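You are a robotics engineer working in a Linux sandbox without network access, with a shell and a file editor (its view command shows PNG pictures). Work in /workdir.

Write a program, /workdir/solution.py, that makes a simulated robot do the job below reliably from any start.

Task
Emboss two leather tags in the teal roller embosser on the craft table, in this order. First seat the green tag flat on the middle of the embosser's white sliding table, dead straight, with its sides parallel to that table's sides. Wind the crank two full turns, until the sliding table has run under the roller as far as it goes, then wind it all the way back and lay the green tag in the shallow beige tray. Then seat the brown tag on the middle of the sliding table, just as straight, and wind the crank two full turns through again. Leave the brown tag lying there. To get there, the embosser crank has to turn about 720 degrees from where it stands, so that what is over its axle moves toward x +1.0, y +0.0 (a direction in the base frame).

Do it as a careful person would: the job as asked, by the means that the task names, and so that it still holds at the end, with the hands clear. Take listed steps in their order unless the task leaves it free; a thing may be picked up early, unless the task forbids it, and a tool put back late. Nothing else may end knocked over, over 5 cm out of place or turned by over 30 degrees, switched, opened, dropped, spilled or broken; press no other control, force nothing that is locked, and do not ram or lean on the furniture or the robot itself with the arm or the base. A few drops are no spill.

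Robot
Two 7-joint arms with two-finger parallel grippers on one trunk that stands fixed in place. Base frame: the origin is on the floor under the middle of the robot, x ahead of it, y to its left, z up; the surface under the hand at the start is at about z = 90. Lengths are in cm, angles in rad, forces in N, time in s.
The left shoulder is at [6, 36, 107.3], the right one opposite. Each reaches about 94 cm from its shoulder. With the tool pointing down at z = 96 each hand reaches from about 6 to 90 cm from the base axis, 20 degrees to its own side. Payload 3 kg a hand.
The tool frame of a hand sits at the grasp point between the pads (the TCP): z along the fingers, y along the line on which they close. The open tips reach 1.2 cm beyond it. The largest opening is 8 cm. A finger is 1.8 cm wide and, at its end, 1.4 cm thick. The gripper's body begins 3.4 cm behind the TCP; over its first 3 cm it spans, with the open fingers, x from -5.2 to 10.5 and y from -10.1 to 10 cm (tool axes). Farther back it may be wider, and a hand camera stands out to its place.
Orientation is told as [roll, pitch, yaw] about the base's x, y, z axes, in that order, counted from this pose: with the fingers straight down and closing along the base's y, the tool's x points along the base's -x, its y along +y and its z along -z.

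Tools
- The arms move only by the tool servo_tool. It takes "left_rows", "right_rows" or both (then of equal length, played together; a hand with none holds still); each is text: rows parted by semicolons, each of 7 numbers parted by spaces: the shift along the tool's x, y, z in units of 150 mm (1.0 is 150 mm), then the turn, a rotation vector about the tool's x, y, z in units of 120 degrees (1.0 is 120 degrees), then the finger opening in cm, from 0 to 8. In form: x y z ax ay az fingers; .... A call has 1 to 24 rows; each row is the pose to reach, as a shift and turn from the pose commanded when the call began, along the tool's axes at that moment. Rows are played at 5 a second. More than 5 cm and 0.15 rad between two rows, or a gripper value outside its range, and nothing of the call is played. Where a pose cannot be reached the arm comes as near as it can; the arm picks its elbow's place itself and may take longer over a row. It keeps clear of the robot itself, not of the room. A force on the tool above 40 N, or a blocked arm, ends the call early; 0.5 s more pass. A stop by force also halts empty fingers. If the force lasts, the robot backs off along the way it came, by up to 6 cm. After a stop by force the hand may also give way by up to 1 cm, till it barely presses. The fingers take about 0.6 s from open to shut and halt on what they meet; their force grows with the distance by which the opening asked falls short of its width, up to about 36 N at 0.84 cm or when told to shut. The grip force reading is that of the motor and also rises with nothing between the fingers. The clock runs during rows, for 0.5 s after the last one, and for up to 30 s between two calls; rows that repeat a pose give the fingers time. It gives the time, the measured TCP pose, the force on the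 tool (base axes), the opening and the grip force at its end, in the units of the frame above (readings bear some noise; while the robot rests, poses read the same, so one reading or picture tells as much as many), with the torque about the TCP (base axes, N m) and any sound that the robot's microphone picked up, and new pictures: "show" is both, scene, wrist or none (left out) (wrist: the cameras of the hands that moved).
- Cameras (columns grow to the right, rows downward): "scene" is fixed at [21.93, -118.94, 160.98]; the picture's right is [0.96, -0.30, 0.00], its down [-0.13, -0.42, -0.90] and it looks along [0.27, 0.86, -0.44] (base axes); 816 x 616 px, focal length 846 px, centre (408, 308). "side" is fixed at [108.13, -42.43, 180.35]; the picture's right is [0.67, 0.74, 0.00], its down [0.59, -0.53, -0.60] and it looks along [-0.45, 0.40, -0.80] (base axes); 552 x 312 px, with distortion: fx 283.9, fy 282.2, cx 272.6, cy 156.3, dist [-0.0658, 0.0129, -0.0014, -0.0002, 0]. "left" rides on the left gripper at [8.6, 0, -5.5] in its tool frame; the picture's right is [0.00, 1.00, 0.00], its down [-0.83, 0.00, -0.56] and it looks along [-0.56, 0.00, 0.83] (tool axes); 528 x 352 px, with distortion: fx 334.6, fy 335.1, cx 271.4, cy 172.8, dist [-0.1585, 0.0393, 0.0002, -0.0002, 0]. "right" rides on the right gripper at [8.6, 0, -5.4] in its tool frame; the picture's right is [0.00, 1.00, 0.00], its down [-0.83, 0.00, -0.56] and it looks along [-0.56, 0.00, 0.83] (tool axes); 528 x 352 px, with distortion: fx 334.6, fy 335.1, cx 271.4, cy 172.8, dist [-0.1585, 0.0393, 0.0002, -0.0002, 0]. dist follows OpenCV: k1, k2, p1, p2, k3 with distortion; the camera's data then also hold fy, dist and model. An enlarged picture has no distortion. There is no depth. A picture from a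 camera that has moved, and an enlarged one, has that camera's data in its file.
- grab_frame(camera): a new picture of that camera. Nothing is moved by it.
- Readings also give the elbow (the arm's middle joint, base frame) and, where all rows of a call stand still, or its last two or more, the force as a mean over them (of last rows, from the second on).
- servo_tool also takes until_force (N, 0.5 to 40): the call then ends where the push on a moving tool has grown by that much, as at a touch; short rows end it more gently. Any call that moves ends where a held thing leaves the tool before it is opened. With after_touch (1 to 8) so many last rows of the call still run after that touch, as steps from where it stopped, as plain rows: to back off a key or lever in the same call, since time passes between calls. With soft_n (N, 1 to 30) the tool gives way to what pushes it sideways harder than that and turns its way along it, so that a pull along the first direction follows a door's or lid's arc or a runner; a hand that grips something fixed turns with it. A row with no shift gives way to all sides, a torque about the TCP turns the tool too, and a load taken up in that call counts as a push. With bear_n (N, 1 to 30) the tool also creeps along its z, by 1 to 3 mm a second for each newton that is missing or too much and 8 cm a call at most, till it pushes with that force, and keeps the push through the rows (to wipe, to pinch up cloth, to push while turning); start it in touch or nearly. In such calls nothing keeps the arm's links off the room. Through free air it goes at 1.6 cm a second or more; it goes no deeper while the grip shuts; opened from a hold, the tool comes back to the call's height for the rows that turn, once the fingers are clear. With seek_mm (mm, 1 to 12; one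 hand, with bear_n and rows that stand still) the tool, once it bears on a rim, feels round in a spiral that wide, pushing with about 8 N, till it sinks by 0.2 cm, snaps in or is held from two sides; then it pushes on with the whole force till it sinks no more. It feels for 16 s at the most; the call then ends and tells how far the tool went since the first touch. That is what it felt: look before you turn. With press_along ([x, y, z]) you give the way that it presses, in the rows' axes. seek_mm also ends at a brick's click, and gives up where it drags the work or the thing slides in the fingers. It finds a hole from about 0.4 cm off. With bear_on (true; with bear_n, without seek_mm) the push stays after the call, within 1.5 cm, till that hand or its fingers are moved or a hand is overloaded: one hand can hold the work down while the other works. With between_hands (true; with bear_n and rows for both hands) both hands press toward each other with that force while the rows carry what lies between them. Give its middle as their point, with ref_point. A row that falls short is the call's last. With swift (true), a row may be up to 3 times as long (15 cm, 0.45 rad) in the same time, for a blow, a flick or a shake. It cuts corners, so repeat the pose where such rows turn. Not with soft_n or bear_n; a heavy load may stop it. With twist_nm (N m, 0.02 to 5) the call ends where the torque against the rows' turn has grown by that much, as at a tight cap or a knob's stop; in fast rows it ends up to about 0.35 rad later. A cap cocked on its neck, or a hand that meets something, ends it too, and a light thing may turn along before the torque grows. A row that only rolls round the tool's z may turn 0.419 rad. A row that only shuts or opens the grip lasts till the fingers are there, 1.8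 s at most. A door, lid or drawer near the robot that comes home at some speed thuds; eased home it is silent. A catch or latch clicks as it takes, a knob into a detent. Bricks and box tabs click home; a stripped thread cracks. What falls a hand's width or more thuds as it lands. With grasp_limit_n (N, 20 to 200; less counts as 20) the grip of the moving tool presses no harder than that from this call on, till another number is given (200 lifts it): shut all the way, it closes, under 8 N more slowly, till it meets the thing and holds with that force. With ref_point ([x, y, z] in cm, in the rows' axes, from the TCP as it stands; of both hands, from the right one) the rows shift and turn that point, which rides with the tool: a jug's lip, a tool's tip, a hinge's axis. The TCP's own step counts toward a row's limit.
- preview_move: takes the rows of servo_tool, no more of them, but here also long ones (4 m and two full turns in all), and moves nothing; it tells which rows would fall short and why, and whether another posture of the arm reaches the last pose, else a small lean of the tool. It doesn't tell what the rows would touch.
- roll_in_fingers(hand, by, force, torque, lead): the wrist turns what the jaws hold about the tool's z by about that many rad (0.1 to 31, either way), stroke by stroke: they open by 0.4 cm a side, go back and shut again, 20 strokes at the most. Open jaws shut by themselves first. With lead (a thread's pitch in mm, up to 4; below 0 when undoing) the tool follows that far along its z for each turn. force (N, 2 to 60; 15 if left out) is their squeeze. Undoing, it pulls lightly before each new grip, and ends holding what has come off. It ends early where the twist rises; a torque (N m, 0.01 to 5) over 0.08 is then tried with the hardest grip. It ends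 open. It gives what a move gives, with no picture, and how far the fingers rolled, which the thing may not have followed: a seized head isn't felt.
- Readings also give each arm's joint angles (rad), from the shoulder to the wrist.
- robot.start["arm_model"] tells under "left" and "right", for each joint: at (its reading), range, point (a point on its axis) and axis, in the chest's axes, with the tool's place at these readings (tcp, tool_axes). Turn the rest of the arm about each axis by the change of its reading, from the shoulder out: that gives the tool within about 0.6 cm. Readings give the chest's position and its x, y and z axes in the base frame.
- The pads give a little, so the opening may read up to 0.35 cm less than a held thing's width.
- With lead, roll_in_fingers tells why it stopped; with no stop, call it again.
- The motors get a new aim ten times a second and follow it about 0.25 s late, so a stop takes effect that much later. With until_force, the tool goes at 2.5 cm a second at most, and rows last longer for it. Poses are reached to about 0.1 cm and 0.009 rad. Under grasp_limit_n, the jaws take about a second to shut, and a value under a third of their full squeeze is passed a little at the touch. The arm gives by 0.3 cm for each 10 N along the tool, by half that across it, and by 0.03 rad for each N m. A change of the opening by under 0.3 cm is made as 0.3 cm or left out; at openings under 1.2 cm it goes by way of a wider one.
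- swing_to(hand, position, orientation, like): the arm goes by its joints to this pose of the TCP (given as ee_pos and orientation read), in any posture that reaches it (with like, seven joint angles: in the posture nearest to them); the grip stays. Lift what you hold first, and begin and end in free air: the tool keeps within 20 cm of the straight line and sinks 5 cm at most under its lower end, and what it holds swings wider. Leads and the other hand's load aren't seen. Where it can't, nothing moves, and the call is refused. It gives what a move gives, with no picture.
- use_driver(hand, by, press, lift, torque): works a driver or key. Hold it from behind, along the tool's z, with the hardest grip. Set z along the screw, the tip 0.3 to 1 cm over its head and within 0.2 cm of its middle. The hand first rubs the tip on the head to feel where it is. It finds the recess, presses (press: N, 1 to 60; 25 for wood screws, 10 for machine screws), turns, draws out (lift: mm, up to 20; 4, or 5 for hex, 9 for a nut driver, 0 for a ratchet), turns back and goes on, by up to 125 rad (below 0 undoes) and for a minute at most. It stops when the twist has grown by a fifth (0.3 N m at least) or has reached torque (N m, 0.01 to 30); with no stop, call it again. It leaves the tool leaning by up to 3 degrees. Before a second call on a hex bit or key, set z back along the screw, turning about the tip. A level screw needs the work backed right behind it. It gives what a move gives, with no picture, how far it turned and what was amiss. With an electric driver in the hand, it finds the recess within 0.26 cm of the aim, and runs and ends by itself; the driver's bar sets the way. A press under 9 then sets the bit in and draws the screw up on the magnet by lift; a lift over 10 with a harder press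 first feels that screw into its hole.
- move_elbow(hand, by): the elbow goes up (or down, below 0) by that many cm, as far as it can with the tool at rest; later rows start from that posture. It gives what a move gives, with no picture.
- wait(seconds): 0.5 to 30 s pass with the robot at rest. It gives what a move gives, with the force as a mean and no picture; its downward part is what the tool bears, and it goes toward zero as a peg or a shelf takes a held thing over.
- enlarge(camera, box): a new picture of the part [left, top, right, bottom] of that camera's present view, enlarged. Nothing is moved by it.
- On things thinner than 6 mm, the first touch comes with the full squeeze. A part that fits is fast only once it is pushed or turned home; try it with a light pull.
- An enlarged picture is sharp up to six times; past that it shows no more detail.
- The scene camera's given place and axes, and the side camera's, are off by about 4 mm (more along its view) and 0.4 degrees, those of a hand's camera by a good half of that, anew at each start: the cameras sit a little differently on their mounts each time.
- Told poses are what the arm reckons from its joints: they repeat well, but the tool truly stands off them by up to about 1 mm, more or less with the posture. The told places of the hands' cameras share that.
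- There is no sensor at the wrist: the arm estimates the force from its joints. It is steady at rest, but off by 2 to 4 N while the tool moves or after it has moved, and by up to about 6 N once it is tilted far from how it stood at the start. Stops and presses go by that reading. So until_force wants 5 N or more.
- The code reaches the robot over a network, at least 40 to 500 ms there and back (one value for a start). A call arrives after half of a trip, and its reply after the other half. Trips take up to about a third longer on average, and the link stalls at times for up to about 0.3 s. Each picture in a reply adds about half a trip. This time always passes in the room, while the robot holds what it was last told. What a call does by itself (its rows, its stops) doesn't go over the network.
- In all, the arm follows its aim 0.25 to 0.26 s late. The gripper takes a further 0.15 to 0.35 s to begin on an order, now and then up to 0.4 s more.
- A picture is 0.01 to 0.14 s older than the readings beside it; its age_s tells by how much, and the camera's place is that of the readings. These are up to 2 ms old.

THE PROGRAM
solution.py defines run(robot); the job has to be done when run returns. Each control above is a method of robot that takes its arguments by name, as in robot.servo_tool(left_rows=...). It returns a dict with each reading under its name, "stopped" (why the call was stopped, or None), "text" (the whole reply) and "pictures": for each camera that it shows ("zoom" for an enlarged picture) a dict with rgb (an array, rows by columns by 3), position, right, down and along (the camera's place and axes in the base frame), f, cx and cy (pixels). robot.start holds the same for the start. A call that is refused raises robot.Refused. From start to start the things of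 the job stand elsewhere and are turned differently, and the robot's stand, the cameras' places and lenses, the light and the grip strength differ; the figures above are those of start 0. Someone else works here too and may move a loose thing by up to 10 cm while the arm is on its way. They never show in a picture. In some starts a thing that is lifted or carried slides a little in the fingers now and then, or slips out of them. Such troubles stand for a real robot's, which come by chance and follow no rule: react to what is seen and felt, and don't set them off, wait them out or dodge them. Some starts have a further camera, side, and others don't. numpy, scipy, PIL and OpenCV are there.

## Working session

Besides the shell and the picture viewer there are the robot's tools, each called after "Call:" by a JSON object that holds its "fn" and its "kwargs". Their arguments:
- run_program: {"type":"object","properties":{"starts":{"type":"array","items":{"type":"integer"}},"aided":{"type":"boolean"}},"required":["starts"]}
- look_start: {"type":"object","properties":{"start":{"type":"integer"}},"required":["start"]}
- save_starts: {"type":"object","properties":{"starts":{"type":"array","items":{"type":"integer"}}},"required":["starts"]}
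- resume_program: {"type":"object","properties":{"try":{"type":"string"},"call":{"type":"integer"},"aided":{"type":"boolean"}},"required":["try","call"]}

Start 0 reads:
time_s: 0.0
left_ee_pos: [61.93, 30.07, 129.86]
left_orientation: [0.0, 0.0, 0.0]
left_force: [0.0, 0.0, 0.0]
left_wrist_torque: [0.0, 0.0, 0.0]
left_finger_gap: 8.01
left_gripper_force: 0.0
left_joint angles: [0.03, 0.059, 0.08, 1.407, -0.005, 1.676, 0.11]
left_elbow: [16.1, 35.0, 138.41]
right_ee_pos: [60.78, -32.12, 122.09]
right_orientation: [0.0, 0.0, 0.0]
right_force: [0.0, 0.0, 0.0]
right_wrist_torque: [0.0, 0.0, 0.0]
right_finger_gap: 8.01
right_gripper_force: 0.0
right_joint angles: [0.051, -0.04, 0.019, 1.73, 0.0, 1.45, 0.07]
right_elbow: [13.0, -35.48, 139.19]
chest position: [-0.02, 0.0, 107.3]
chest axes: [[1.0, 0.0, 0.0], [0.0, 1.0, 0.0], [0.0, 0.0, 1.0]]
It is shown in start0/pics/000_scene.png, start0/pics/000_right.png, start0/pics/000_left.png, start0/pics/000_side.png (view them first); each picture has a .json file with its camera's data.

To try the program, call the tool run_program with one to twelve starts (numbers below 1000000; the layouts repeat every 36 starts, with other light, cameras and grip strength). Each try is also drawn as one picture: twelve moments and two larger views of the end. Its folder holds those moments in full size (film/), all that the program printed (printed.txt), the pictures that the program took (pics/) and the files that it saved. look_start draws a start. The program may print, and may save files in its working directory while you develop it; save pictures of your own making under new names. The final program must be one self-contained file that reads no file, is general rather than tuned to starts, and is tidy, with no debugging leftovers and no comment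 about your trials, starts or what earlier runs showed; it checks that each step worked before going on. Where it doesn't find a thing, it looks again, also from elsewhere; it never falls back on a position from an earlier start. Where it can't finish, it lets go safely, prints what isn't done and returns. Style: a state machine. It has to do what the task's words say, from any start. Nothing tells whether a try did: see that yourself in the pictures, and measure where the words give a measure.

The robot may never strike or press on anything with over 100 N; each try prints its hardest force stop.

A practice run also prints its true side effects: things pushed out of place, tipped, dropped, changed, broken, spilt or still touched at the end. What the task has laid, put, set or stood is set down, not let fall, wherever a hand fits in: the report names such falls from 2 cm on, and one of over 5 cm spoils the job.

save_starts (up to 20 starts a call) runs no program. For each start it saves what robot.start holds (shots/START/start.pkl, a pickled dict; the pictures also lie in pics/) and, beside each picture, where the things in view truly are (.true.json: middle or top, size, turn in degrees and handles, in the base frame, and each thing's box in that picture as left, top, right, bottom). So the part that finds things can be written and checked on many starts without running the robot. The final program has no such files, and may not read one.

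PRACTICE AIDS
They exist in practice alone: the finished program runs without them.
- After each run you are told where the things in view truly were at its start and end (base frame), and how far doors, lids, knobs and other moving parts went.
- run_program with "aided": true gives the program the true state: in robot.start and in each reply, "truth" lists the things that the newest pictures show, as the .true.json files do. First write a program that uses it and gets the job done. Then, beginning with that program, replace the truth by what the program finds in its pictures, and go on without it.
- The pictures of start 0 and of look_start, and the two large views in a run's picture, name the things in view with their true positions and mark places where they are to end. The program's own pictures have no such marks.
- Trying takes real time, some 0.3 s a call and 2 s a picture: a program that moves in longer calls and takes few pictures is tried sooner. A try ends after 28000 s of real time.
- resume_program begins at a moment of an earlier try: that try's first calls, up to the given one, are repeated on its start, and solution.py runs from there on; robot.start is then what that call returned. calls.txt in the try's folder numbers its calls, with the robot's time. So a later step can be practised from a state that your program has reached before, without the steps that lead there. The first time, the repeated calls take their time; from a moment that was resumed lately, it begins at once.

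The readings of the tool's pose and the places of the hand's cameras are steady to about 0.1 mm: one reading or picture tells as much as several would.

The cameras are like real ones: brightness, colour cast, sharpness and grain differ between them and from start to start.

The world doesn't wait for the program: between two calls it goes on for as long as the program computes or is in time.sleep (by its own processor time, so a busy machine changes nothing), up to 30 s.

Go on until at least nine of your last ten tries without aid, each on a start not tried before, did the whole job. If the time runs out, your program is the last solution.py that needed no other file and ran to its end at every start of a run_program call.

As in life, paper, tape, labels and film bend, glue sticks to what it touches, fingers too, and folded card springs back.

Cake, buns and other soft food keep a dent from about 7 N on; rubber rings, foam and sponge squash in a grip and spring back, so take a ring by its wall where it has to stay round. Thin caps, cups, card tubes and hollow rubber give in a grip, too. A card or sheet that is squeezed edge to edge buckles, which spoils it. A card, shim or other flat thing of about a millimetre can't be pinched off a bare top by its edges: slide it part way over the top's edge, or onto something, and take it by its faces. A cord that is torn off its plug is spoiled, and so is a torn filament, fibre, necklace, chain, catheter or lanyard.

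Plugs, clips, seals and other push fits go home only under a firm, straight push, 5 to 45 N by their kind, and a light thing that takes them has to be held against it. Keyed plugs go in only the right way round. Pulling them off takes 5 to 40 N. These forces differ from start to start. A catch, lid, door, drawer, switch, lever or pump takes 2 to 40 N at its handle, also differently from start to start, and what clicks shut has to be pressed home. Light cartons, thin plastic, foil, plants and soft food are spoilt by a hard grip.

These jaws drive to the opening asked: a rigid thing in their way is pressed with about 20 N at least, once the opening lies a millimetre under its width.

```bash
cd /workdir; ls -laR . | head -50; cat start0/pics/*.json; nproc; free -g; python3 -c "import cv2, scipy, numpy; print(cv2.__version__, scipy.__version__, numpy.__version__)"; python3 --version
```

```text
.:
total 16
drwxr-xr-x  4 agent agent 4096 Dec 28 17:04 .
drwxr-xr-x 22 root  root  4096 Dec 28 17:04 ..
drwxr-xr-x  2 agent agent 4096 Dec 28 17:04 pics
drwxr-xr-x  3 agent agent 4096 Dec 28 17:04 start0

./pics:
total 8
drwxr-xr-x 2 agent agent 4096 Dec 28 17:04 .
drwxr-xr-x 4 agent agent 4096 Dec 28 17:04 ..

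./start0:
total 12
drwxr-xr-x 3 agent agent 4096 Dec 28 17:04 .
drwxr-xr-x 4 agent agent 4096 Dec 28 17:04 ..
drwxr-xr-x 2 agent agent 4096 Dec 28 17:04 pics

./start0/pics:
total 1532
drwxr-xr-x 2 agent agent   4096 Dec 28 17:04 .
drwxr-xr-x 3 agent agent   4096 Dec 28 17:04 ..
-rw-r--r-- 1 agent agent    268 Jan  1  1970 000_left.json
-rw-r--r-- 1 agent agent 295548 Jan  1  1970 000_left.png
-rw-r--r-- 1 agent agent    272 Jan  1  1970 000_right.json
-rw-r--r-- 1 agent agent 230685 Jan  1  1970 000_right.png
-rw-r--r-- 1 agent agent    197 Jan  1  1970 000_scene.json
-rw-r--r-- 1 agent agent 715038 Jan  1  1970 000_scene.png
-rw-r--r-- 1 agent agent    277 Jan  1  1970 000_side.json
-rw-r--r-- 1 agent agent 294424 Jan  1  1970 000_side.png
{"position": [53.36, 30.06, 135.33], "right": [-0.0007, 1.0, 0.0], "down": [0.8272, 0.0006, 0.5619], "along": [0.5619, 0.0003, -0.8272], "f": 334.6, "cx": 271.4, "cy": 172.8, "fy": 335.1, "dist": [-0.1585, 0.0393, 0.0002, -0.0002, 0], "model": "radial", "age_s": 0.05}{"position": [52.33, -32.11, 127.61], "right": [-0.0004, 1.0, -0.0001], "down": [0.827, 0.0004, 0.5623], "along": [0.5623, 0.0001, -0.827], "f": 334.6, "cx": 271.4, "cy": 172.8, "fy": 335.1, "dist": [-0.1585, 0.0393, 0.0002, -0.0002, 0], "model": "radial", "age_s": 0.032}{"position": [21.93, -118.94, 160.98], "right": [0.9552, -0.2959, 0.0], "down": [-0.1304, -0.421, -0.8976], "along": [0.2656, 0.8574, -0.4407], "f": 846.2, "cx": 408.0, "cy": 308.0, "age_s": 0.067}{"position": [108.13, -42.43, 180.35], "right": [0.6696, 0.7427, 0.0], "down": [0.5926, -0.5342, -0.6029], "along": [-0.4478, 0.4037, -0.7978], "f": 283.9, "cx": 272.6, "cy": 156.3, "fy": 282.2, "dist": [-0.0658, 0.0129, -0.0014, -0.0002, 0], "model": "radial", "age_s": 0.065}2
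               total        used        free      shared  buff/cache   available
Mem:               3           0           3           0           0           3
Swap:              0           0           0
4.12.0 1.16.1 2.3.5
Python 3.13.15
```

View /workdir/start0/pics/000_scene.png

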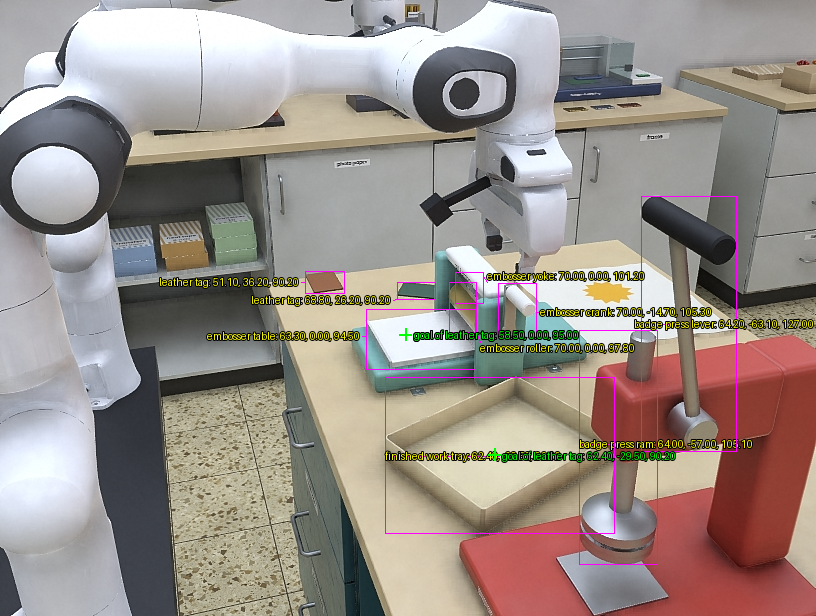

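View /workdir/start0/pics/000_right.png

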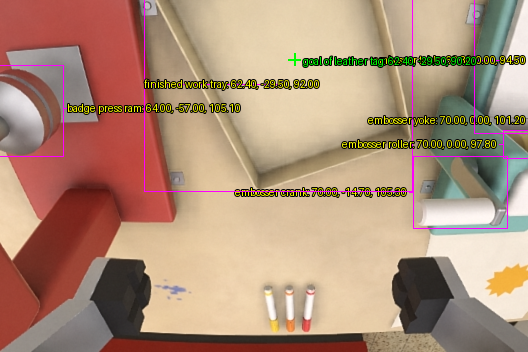

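View /workdir/start0/pics/000_left.png

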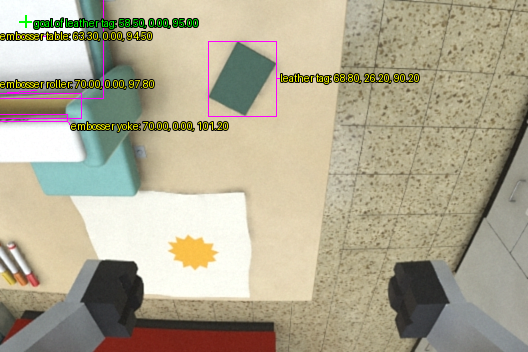

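View /workdir/start0/pics/000_side.png

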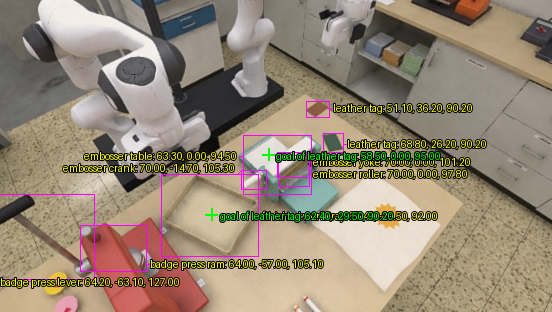

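Call:
{"fn": "save_starts", "kwargs": {"starts": [0,1,2,3,4,5,6,7,8,9,10,11,12,13,14,15,16,17,18,19]}}

```text
shots/0: start.pkl, pics/000_scene.true.json, pics/000_right.true.json, pics/000_left.true.json, pics/000_side.true.json
shots/1: start.pkl, pics/000_scene.true.json, pics/000_right.true.json, pics/000_left.true.json, pics/000_side.true.json
shots/2: start.pkl, pics/000_scene.true.json, pics/000_right.true.json, pics/000_left.true.json, pics/000_side.true.json
shots/3: start.pkl, pics/000_scene.true.json, pics/000_right.true.json, pics/000_left.true.json, pics/000_side.true.json
shots/4: start.pkl, pics/000_scene.true.json, pics/000_right.true.json, pics/000_left.true.json, pics/000_side.true.json
shots/5: start.pkl, pics/000_scene.true.json, pics/000_right.true.json, pics/000_left.true.json, pics/000_side.true.json
shots/6: start.pkl, pics/000_scene.true.json, pics/000_right.true.json, pics/000_left.true.json, pics/000_side.true.json
shots/7: start.pkl, pics/000_scene.true.json, pics/000_right.true.json, pics/000_left.true.json, pics/000_side.true.json
shots/8: start.pkl, pics/000_scene.true.json, pics/000_right.true.json, pics/000_left.true.json, pics/000_side.true.json
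shots/9: start.pkl, pics/000_scene.true.json, pics/000_right.true.json, pics/000_left.true.json, pics/000_side.true.json
shots/10: start.pkl, pics/000_scene.true.json, pics/000_right.true.json, pics/000_left.true.json, pics/000_side.true.json
shots/11: start.pkl, pics/000_scene.true.json, pics/000_right.true.json, pics/000_left.true.json, pics/000_side.true.json
shots/12: start.pkl, pics/000_scene.true.json, pics/000_right.true.json, pics/000_left.true.json, pics/000_side.true.json
shots/13: start.pkl, pics/000_scene.true.json, pics/000_right.true.json, pics/000_left.true.json, pics/000_side.true.json
shots/14: start.pkl, pics/000_scene.true.json, pics/000_right.true.json, pics/000_left.true.json, pics/000_side.true.json
shots/15: start.pkl, pics/000_scene.true.json, pics/000_right.true.json, pics/000_left.true.json, pics/000_side.true.json
shots/16: start.pkl, pics/000_scene.true.json, pics/000_right.true.json, pics/000_left.true.json, pics/000_side.true.json
shots/17: start.pkl, pics/000_scene.true.json, pics/000_right.true.json, pics/000_left.true.json, pics/000_side.true.json
shots/18: start.pkl, pics/000_scene.true.json, pics/000_right.true.json, pics/000_left.true.json, pics/000_side.true.json
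shots/19: start.pkl, pics/000_scene.true.json, pics/000_right.true.json, pics/000_left.true.json, pics/000_side.true.json
```

```bash
cd /workdir; ls shots/0 shots/0/pics; for f in shots/0/pics/*.true.json; do echo $f; cat $f; echo; done; python3 -c "
import pickle
d=pickle.load(open('shots/0/start.pkl','rb'))
for k,v in d.items():
    if k=='pictures':
        for c,p in v.items(): print(c,{a:(b if a!='rgb' else b.shape) for a,b in p.items()})
    else: print(k,repr(v))
"
```

```text
shots/0:
pics
start.pkl

shots/0/pics:
000_left.json
000_left.png
000_left.true.json
000_right.json
000_right.png
000_right.true.json
000_scene.json
000_scene.png
000_scene.true.json
000_side.json
000_side.png
000_side.true.json
shots/0/pics/000_left.true.json
{"time_s": 0.0, "things": [{"name": "leather tag", "centre": [68.8, 26.2, 90.2], "size": [6.0, 9.0, 0.4], "yaw": 60.0, "tilt": 0, "foot_top_z": [90.0, 90.4], "box": [208, 41, 276, 116]}, {"name": "embosser table", "top": [58.5, 0.0, 95.0], "size": [12.0, 10.4], "yaw": -90.0}, {"name": "embosser crank", "centre": [70.0, -14.7, 105.3], "handles": [[70.0, -17.0, 107.5]], "moves": "turns", "axis": [0.0, 1.0, 0.0], "pivot": [70.0, -12.0, 101.0], "now": 0.0, "shut_open": [0.0, 720.0]}, {"name": "finished work tray", "top": [62.4, -29.5, 90.2], "size": [24.4, 18.4], "yaw": -158.0}, {"name": "leather tag", "centre": [51.1, 36.2, 90.2], "size": [6.0, 9.0, 0.4], "yaw": -179.0, "tilt": 0, "foot_top_z": [90.0, 90.4]}, {"name": "badge press ram", "centre": [64.0, -57.0, 105.1], "moves": "slides", "axis": [0.0, 0.0, -1.0], "now": -0.0, "shut_open": [0.0, 5.0]}, {"name": "finished work tray", "centre": [62.4, -29.5, 92.0], "size": [26.0, 20.0, 4.0], "yaw": -158.0, "tilt": 0, "foot_top_z": [90.0, 94.0]}, {"name": "badge press lever", "centre": [64.2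, -63.1, 127.0], "handles": [[61.8, -65.5, 136.7]], "moves": "turns", "axis": [0.0, -1.0, 0.0], "pivot": [67.0, -57.0, 115.7], "now": -0.0, "shut_open": [0.0, 65.0]}, {"name": "embosser yoke", "centre": [70.0, 0.0, 101.2], "moves": "slides", "axis": [0.0, 0.0, 1.0], "now": -0.0, "shut_open": [0.0, 0.8], "box": [-9, 114, 67, 121]}, {"name": "embosser roller", "centre": [70.0, 0.0, 97.8], "moves": "turns", "axis": [0.0, -1.0, 0.0], "pivot": [70.0, 0.0, 97.8], "now": 0.0, "shut_open": [0.0, 360.0], "box": [-9, 93, 81, 118]}, {"name": "embosser table", "centre": [63.3, 0.0, 94.5], "moves": "slides", "axis": [1.0, 0.0, 0.0], "now": 0.0, "shut_open": [0.0, 16.0], "box": [-8, -20, 103, 98]}]}
shots/0/pics/000_right.true.json
{"time_s": 0.0, "things": [{"name": "leather tag", "centre": [68.8, 26.2, 90.2], "size": [6.0, 9.0, 0.4], "yaw": 60.0, "tilt": 0, "foot_top_z": [90.0, 90.4]}, {"name": "embosser table", "top": [58.5, 0.0, 95.0], "size": [12.0, 10.4], "yaw": -90.0}, {"name": "embosser crank", "centre": [70.0, -14.7, 105.3], "handles": [[70.0, -17.0, 107.5]], "moves": "turns", "axis": [0.0, 1.0, 0.0], "pivot": [70.0, -12.0, 101.0], "now": 0.0, "shut_open": [0.0, 720.0], "box": [413, 156, 507, 228]}, {"name": "finished work tray", "top": [62.4, -29.5, 90.2], "size": [24.4, 18.4], "yaw": -158.0}, {"name": "leather tag", "centre": [51.1, 36.2, 90.2], "size": [6.0, 9.0, 0.4], "yaw": -179.0, "tilt": 0, "foot_top_z": [90.0, 90.4]}, {"name": "badge press ram", "centre": [64.0, -57.0, 105.1], "moves": "slides", "axis": [0.0, 0.0, -1.0], "now": -0.0, "shut_open": [0.0, 5.0], "box": [-10, 65, 63, 156]}, {"name": "finished work tray", "centre": [62.4, -29.5, 92.0], "size": [26.0, 20.0, 4.0], "yaw": -158.0, "tilt": 0, "foot_top_z": [90.0, 94.0], "box": [144, -24, 412, 191]}, {"name": "badge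 press lever", "centre": [64.2, -63.1, 127.0], "handles": [[61.8, -65.5, 136.7]], "moves": "turns", "axis": [0.0, -1.0, 0.0], "pivot": [67.0, -57.0, 115.7], "now": -0.0, "shut_open": [0.0, 65.0]}, {"name": "embosser yoke", "centre": [70.0, 0.0, 101.2], "moves": "slides", "axis": [0.0, 0.0, 1.0], "now": -0.0, "shut_open": [0.0, 0.8], "box": [528, 158, 553, 168]}, {"name": "embosser roller", "centre": [70.0, 0.0, 97.8], "moves": "turns", "axis": [0.0, -1.0, 0.0], "pivot": [70.0, 0.0, 97.8], "now": 0.0, "shut_open": [0.0, 360.0], "box": [503, 130, 553, 158]}, {"name": "embosser table", "centre": [63.3, 0.0, 94.5], "moves": "slides", "axis": [1.0, 0.0, 0.0], "now": 0.0, "shut_open": [0.0, 16.0], "box": [474, -17, 552, 133]}]}
shots/0/pics/000_scene.true.json
{"time_s": 0.0, "things": [{"name": "leather tag", "centre": [68.8, 26.2, 90.2], "size": [6.0, 9.0, 0.4], "yaw": 60.0, "tilt": 0, "foot_top_z": [90.0, 90.4], "box": [397, 282, 435, 299]}, {"name": "embosser table", "top": [58.5, 0.0, 95.0], "size": [12.0, 10.4], "yaw": -90.0}, {"name": "embosser crank", "centre": [70.0, -14.7, 105.3], "handles": [[70.0, -17.0, 107.5]], "moves": "turns", "axis": [0.0, 1.0, 0.0], "pivot": [70.0, -12.0, 101.0], "now": 0.0, "shut_open": [0.0, 720.0], "box": [498, 283, 536, 337]}, {"name": "finished work tray", "top": [62.4, -29.5, 90.2], "size": [24.4, 18.4], "yaw": -158.0}, {"name": "leather tag", "centre": [51.1, 36.2, 90.2], "size": [6.0, 9.0, 0.4], "yaw": -179.0, "tilt": 0, "foot_top_z": [90.0, 90.4], "box": [305, 271, 344, 293]}, {"name": "badge press ram", "centre": [64.0, -57.0, 105.1], "moves": "slides", "axis": [0.0, 0.0, -1.0], "now": -0.0, "shut_open": [0.0, 5.0], "box": [579, 330, 657, 564]}, {"name": "finished work tray", "centre": [62.4, -29.5, 92.0], "size": [26.0, 20.0, 4.0],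 "yaw": -158.0, "tilt": 0, "foot_top_z": [90.0, 94.0], "box": [385, 377, 614, 533]}, {"name": "badge press lever", "centre": [64.2, -63.1, 127.0], "handles": [[61.8, -65.5, 136.7]], "moves": "turns", "axis": [0.0, -1.0, 0.0], "pivot": [67.0, -57.0, 115.7], "now": -0.0, "shut_open": [0.0, 65.0], "box": [641, 196, 736, 451]}, {"name": "embosser yoke", "centre": [70.0, 0.0, 101.2], "moves": "slides", "axis": [0.0, 0.0, 1.0], "now": -0.0, "shut_open": [0.0, 0.8], "box": [455, 272, 483, 303]}, {"name": "embosser roller", "centre": [70.0, 0.0, 97.8], "moves": "turns", "axis": [0.0, -1.0, 0.0], "pivot": [70.0, 0.0, 97.8], "now": 0.0, "shut_open": [0.0, 360.0], "box": [449, 282, 476, 332]}, {"name": "embosser table", "centre": [63.3, 0.0, 94.5], "moves": "slides", "axis": [1.0, 0.0, 0.0], "now": 0.0, "shut_open": [0.0, 16.0], "box": [366, 309, 475, 369]}]}
shots/0/pics/000_side.true.json
{"time_s": 0.0, "things": [{"name": "leather tag", "centre": [68.8, 26.2, 90.2], "size": [6.0, 9.0, 0.4], "yaw": 60.0, "tilt": 0, "foot_top_z": [90.0, 90.4], "box": [323, 133, 343, 152]}, {"name": "embosser table", "top": [58.5, 0.0, 95.0], "size": [12.0, 10.4], "yaw": -90.0}, {"name": "embosser crank", "centre": [70.0, -14.7, 105.3], "handles": [[70.0, -17.0, 107.5]], "moves": "turns", "axis": [0.0, 1.0, 0.0], "pivot": [70.0, -12.0, 101.0], "now": 0.0, "shut_open": [0.0, 720.0], "box": [241, 170, 266, 189]}, {"name": "finished work tray", "top": [62.4, -29.5, 90.2], "size": [24.4, 18.4], "yaw": -158.0}, {"name": "leather tag", "centre": [51.1, 36.2, 90.2], "size": [6.0, 9.0, 0.4], "yaw": -179.0, "tilt": 0, "foot_top_z": [90.0, 90.4], "box": [306, 101, 329, 117]}, {"name": "badge press ram", "centre": [64.0, -57.0, 105.1], "moves": "slides", "axis": [0.0, 0.0, -1.0], "now": -0.0, "shut_open": [0.0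, 5.0], "box": [80, 225, 146, 271]}, {"name": "finished work tray", "centre": [62.4, -29.5, 92.0], "size": [26.0, 20.0, 4.0], "yaw": -158.0, "tilt": 0, "foot_top_z": [90.0, 94.0], "box": [161, 174, 258, 256]}, {"name": "badge press lever", "centre": [64.2, -63.1, 127.0], "handles": [[61.8, -65.5, 136.7]], "moves": "turns", "axis": [0.0, -1.0, 0.0], "pivot": [67.0, -57.0, 115.7], "now": -0.0, "shut_open": [0.0, 65.0], "box": [-12, 194, 94, 279]}, {"name": "embosser yoke", "centre": [70.0, 0.0, 101.2], "moves": "slides", "axis": [0.0, 0.0, 1.0], "now": -0.0, "shut_open": [0.0, 0.8], "box": [277, 152, 309, 177]}, {"name": "embosser roller", "centre": [70.0, 0.0, 97.8], "moves": "turns", "axis": [0.0, -1.0, 0.0], "pivot": [70.0, 0.0, 97.8], "now": 0.0, "shut_open": [0.0, 360.0], "box": [278, 155, 309, 186]}, {"name": "embosser table", "centre": [63.3, 0.0, 94.5], "moves": "slides", "axis": [1.0, 0.0, 0.0], "now": 0.0, "shut_open": [0.0, 16.0], "box": [243, 135, 311, 194]}]}
stopped None
text 'time_s: 0.0\nleft_ee_pos: [61.93, 30.07, 129.86]\nleft_orientation: [0.0, 0.0, 0.0]\nleft_force: [0.0, 0.0, 0.0]\nleft_wrist_torque: [0.0, 0.0, 0.0]\nleft_finger_gap: 8.01\nleft_gripper_force: 0.0\nleft_joint angles: [0.03, 0.059, 0.08, 1.407, -0.005, 1.676, 0.11]\nleft_elbow: [16.1, 35.0, 138.41]\nright_ee_pos: [60.78, -32.12, 122.09]\nright_orientation: [0.0, 0.0, 0.0]\nright_force: [0.0, 0.0, 0.0]\nright_wrist_torque: [0.0, 0.0, 0.0]\nright_finger_gap: 8.01\nright_gripper_force: 0.0\nright_joint angles: [0.051, -0.04, 0.019, 1.73, 0.0, 1.45, 0.07]\nright_elbow: [13.0, -35.48, 139.19]\nchest position: [-0.02, 0.0, 107.3]\nchest axes: [[1.0, 0.0, 0.0], [0.0, 1.0, 0.0], [0.0, 0.0, 1.0]]'
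time_s 0.0
left_ee_pos [61.93, 30.07, 129.86]
left_orientation [0.0, 0.0, 0.0]
left_force [0.0, 0.0, 0.0]
left_wrist_torque [0.0, 0.0, 0.0]
left_finger_gap 8.01
left_gripper_force 0.0
left_joint angles [0.03, 0.059, 0.08, 1.407, -0.005, 1.676, 0.11]
left_elbow [16.1, 35.0, 138.41]
right_ee_pos [60.78, -32.12, 122.09]
right_orientation [0.0, 0.0, 0.0]
right_force [0.0, 0.0, 0.0]
right_wrist_torque [0.0, 0.0, 0.0]
right_finger_gap 8.01
right_gripper_force 0.0
right_joint angles [0.051, -0.04, 0.019, 1.73, 0.0, 1.45, 0.07]
right_elbow [13.0, -35.48, 139.19]
chest position [-0.02, 0.0, 107.3]
chest axes [[1.0, 0.0, 0.0], [0.0, 1.0, 0.0], [0.0, 0.0, 1.0]]
scene {'position': array([  21.93, -118.94,  160.98]), 'right': array([ 0.9552, -0.2959,  0.    ]), 'down': array([-0.1304, -0.421 , -0.8976]), 'along': array([ 0.2656,  0.8574, -0.4407]), 'f': 846.2, 'cx': 408.0, 'cy': 308.0, 'age_s': 0.067, 'rgb': (616, 816, 3)}
right {'position': array([ 52.33, -32.11, 127.61]), 'right': array([-4.e-04,  1.e+00, -1.e-04]), 'down': array([8.270e-01, 4.000e-04, 5.623e-01]), 'along': array([ 5.623e-01,  1.000e-04, -8.270e-01]), 'f': 334.6, 'cx': 271.4, 'cy': 172.8, 'fy': 335.1, 'dist': array([-0.1585,  0.0393,  0.0002, -0.0002,  0.    ]), 'model': 'radial', 'age_s': 0.032, 'rgb': (352, 528, 3)}
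left {'position': array([ 53.36,  30.06, 135.33]), 'right': array([-7.e-04,  1.e+00,  0.e+00]), 'down': array([8.272e-01, 6.000e-04, 5.619e-01]), 'along': array([ 5.619e-01,  3.000e-04, -8.272e-01]), 'f': 334.6, 'cx': 271.4, 'cy': 172.8, 'fy': 335.1, 'dist': array([-0.1585,  0.0393,  0.0002, -0.0002,  0.    ]), 'model': 'radial', 'age_s': 0.05, 'rgb': (352, 528, 3)}
side {'position': array([108.13, -42.43, 180.35]), 'right': array([0.6696, 0.7427, 0.    ]), 'down': array([ 0.5926, -0.5342, -0.6029]), 'along': array([-0.4478,  0.4037, -0.7978]), 'f': 283.9, 'cx': 272.6, 'cy': 156.3, 'fy': 282.2, 'dist': array([-0.0658,  0.0129, -0.0014, -0.0002,  0.    ]), 'model': 'radial', 'age_s': 0.065, 'rgb': (312, 552, 3)}
arm_model {'left': {'at': [0.02897, 0.05986, 0.08081, 1.40656, -0.00506, 1.67499, 0.10961], 'range': [[-2.86234, 2.86234], [-1.72788, 1.72788], [-2.86234, 2.86234], [0.10472, 3.03687], [-2.86234, 2.86234], [-0.57596, 3.12414], [-3.64774, 2.07694]], 'point': [[6.0, 36.0, 0.0], [6.0, 36.0, 0.0], [7.89, 35.95, 31.54], [16.07, 35.04, 31.05], [53.18, 31.01, 43.27], [53.18, 31.01, 43.27], [61.93, 30.06, 32.57]], 'axis': [[0.0, 0.0, -1.0], [0.029, 0.9996, 0.0], [-0.0597, 0.0017, -0.9982], [0.1095, 0.994, -0.0048], [-0.9886, 0.1084, -0.1045], [0.109, 0.994, 0.0001], [-0.0004, -0.0001, 1.0]], 'slides': [False, False, False, False, False, False, False], 'tcp': [61.94, 30.06, 22.57], 'tool_axes': [[-1.0, -0.0005, -0.0004], [-0.0005, 1.0, 0.0001], [0.0004, 0.0001, -1.0]]}, 'right': {'at': [0.05079, -0.03927, 0.0192, 1.73014, 0.0007, 1.45019, 0.06981], 'range': [[-2.86234, 2.86234], [-1.72788, 1.72788], [-2.86234, 2.86234], [0.10472, 3.03687], [-2.86234, 2.86234], [-0.57596, 3.12414], [-3.64774, 2.07694]], 'point': [[6.0, -36.0, 0.0], [6.0, -36.0, 0.0], [4.76, -36.06, 31.58],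 [12.98, -35.49, 31.9], [52.0, -32.74, 35.49], [52.0, -32.74, 35.49], [60.78, -32.13, 24.8]], 'axis': [[0.0, 0.0, 1.0], [-0.0508, 0.9987, 0.0], [-0.0393, -0.002, 0.9992], [-0.07, 0.9975, -0.0008], [0.9904, 0.0694, -0.1197], [-0.0699, 0.9976, -0.0001], [0.0007, 0.0, -1.0]], 'slides': [False, False, False, False, False, False, False], 'tcp': [60.79, -32.13, 14.8], 'tool_axes': [[-1.0, -0.0002, -0.0007], [-0.0002, 1.0, 0.0], [0.0007, 0.0, -1.0]]}}
```

Call:
{"fn": "save_starts", "kwargs": {"starts": [20,21,22,23,24,25,26,27,28,29,30,31,32,33,34,35]}}

```text
shots/20: start.pkl, pics/000_scene.true.json, pics/000_right.true.json, pics/000_left.true.json, pics/000_side.true.json
shots/21: start.pkl, pics/000_scene.true.json, pics/000_right.true.json, pics/000_left.true.json, pics/000_side.true.json
shots/22: start.pkl, pics/000_scene.true.json, pics/000_right.true.json, pics/000_left.true.json, pics/000_side.true.json
shots/23: start.pkl, pics/000_scene.true.json, pics/000_right.true.json, pics/000_left.true.json, pics/000_side.true.json
shots/24: start.pkl, pics/000_scene.true.json, pics/000_right.true.json, pics/000_left.true.json, pics/000_side.true.json
shots/25: start.pkl, pics/000_scene.true.json, pics/000_right.true.json, pics/000_left.true.json, pics/000_side.true.json
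shots/26: start.pkl, pics/000_scene.true.json, pics/000_right.true.json, pics/000_left.true.json, pics/000_side.true.json
shots/27: start.pkl, pics/000_scene.true.json, pics/000_right.true.json, pics/000_left.true.json, pics/000_side.true.json
shots/28: start.pkl, pics/000_scene.true.json, pics/000_right.true.json, pics/000_left.true.json, pics/000_side.true.json
shots/29: start.pkl, pics/000_scene.true.json, pics/000_right.true.json, pics/000_left.true.json, pics/000_side.true.json
shots/30: start.pkl, pics/000_scene.true.json, pics/000_right.true.json, pics/000_left.true.json, pics/000_side.true.json
shots/31: start.pkl, pics/000_scene.true.json, pics/000_right.true.json, pics/000_left.true.json, pics/000_side.true.json
shots/32: start.pkl, pics/000_scene.true.json, pics/000_right.true.json, pics/000_left.true.json, pics/000_side.true.json
shots/33: start.pkl, pics/000_scene.true.json, pics/000_right.true.json, pics/000_left.true.json, pics/000_side.true.json
shots/34: start.pkl, pics/000_scene.true.json, pics/000_right.true.json, pics/000_left.true.json, pics/000_side.true.json
shots/35: start.pkl, pics/000_scene.true.json, pics/000_right.true.json, pics/000_left.true.json, pics/000_side.true.json
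```

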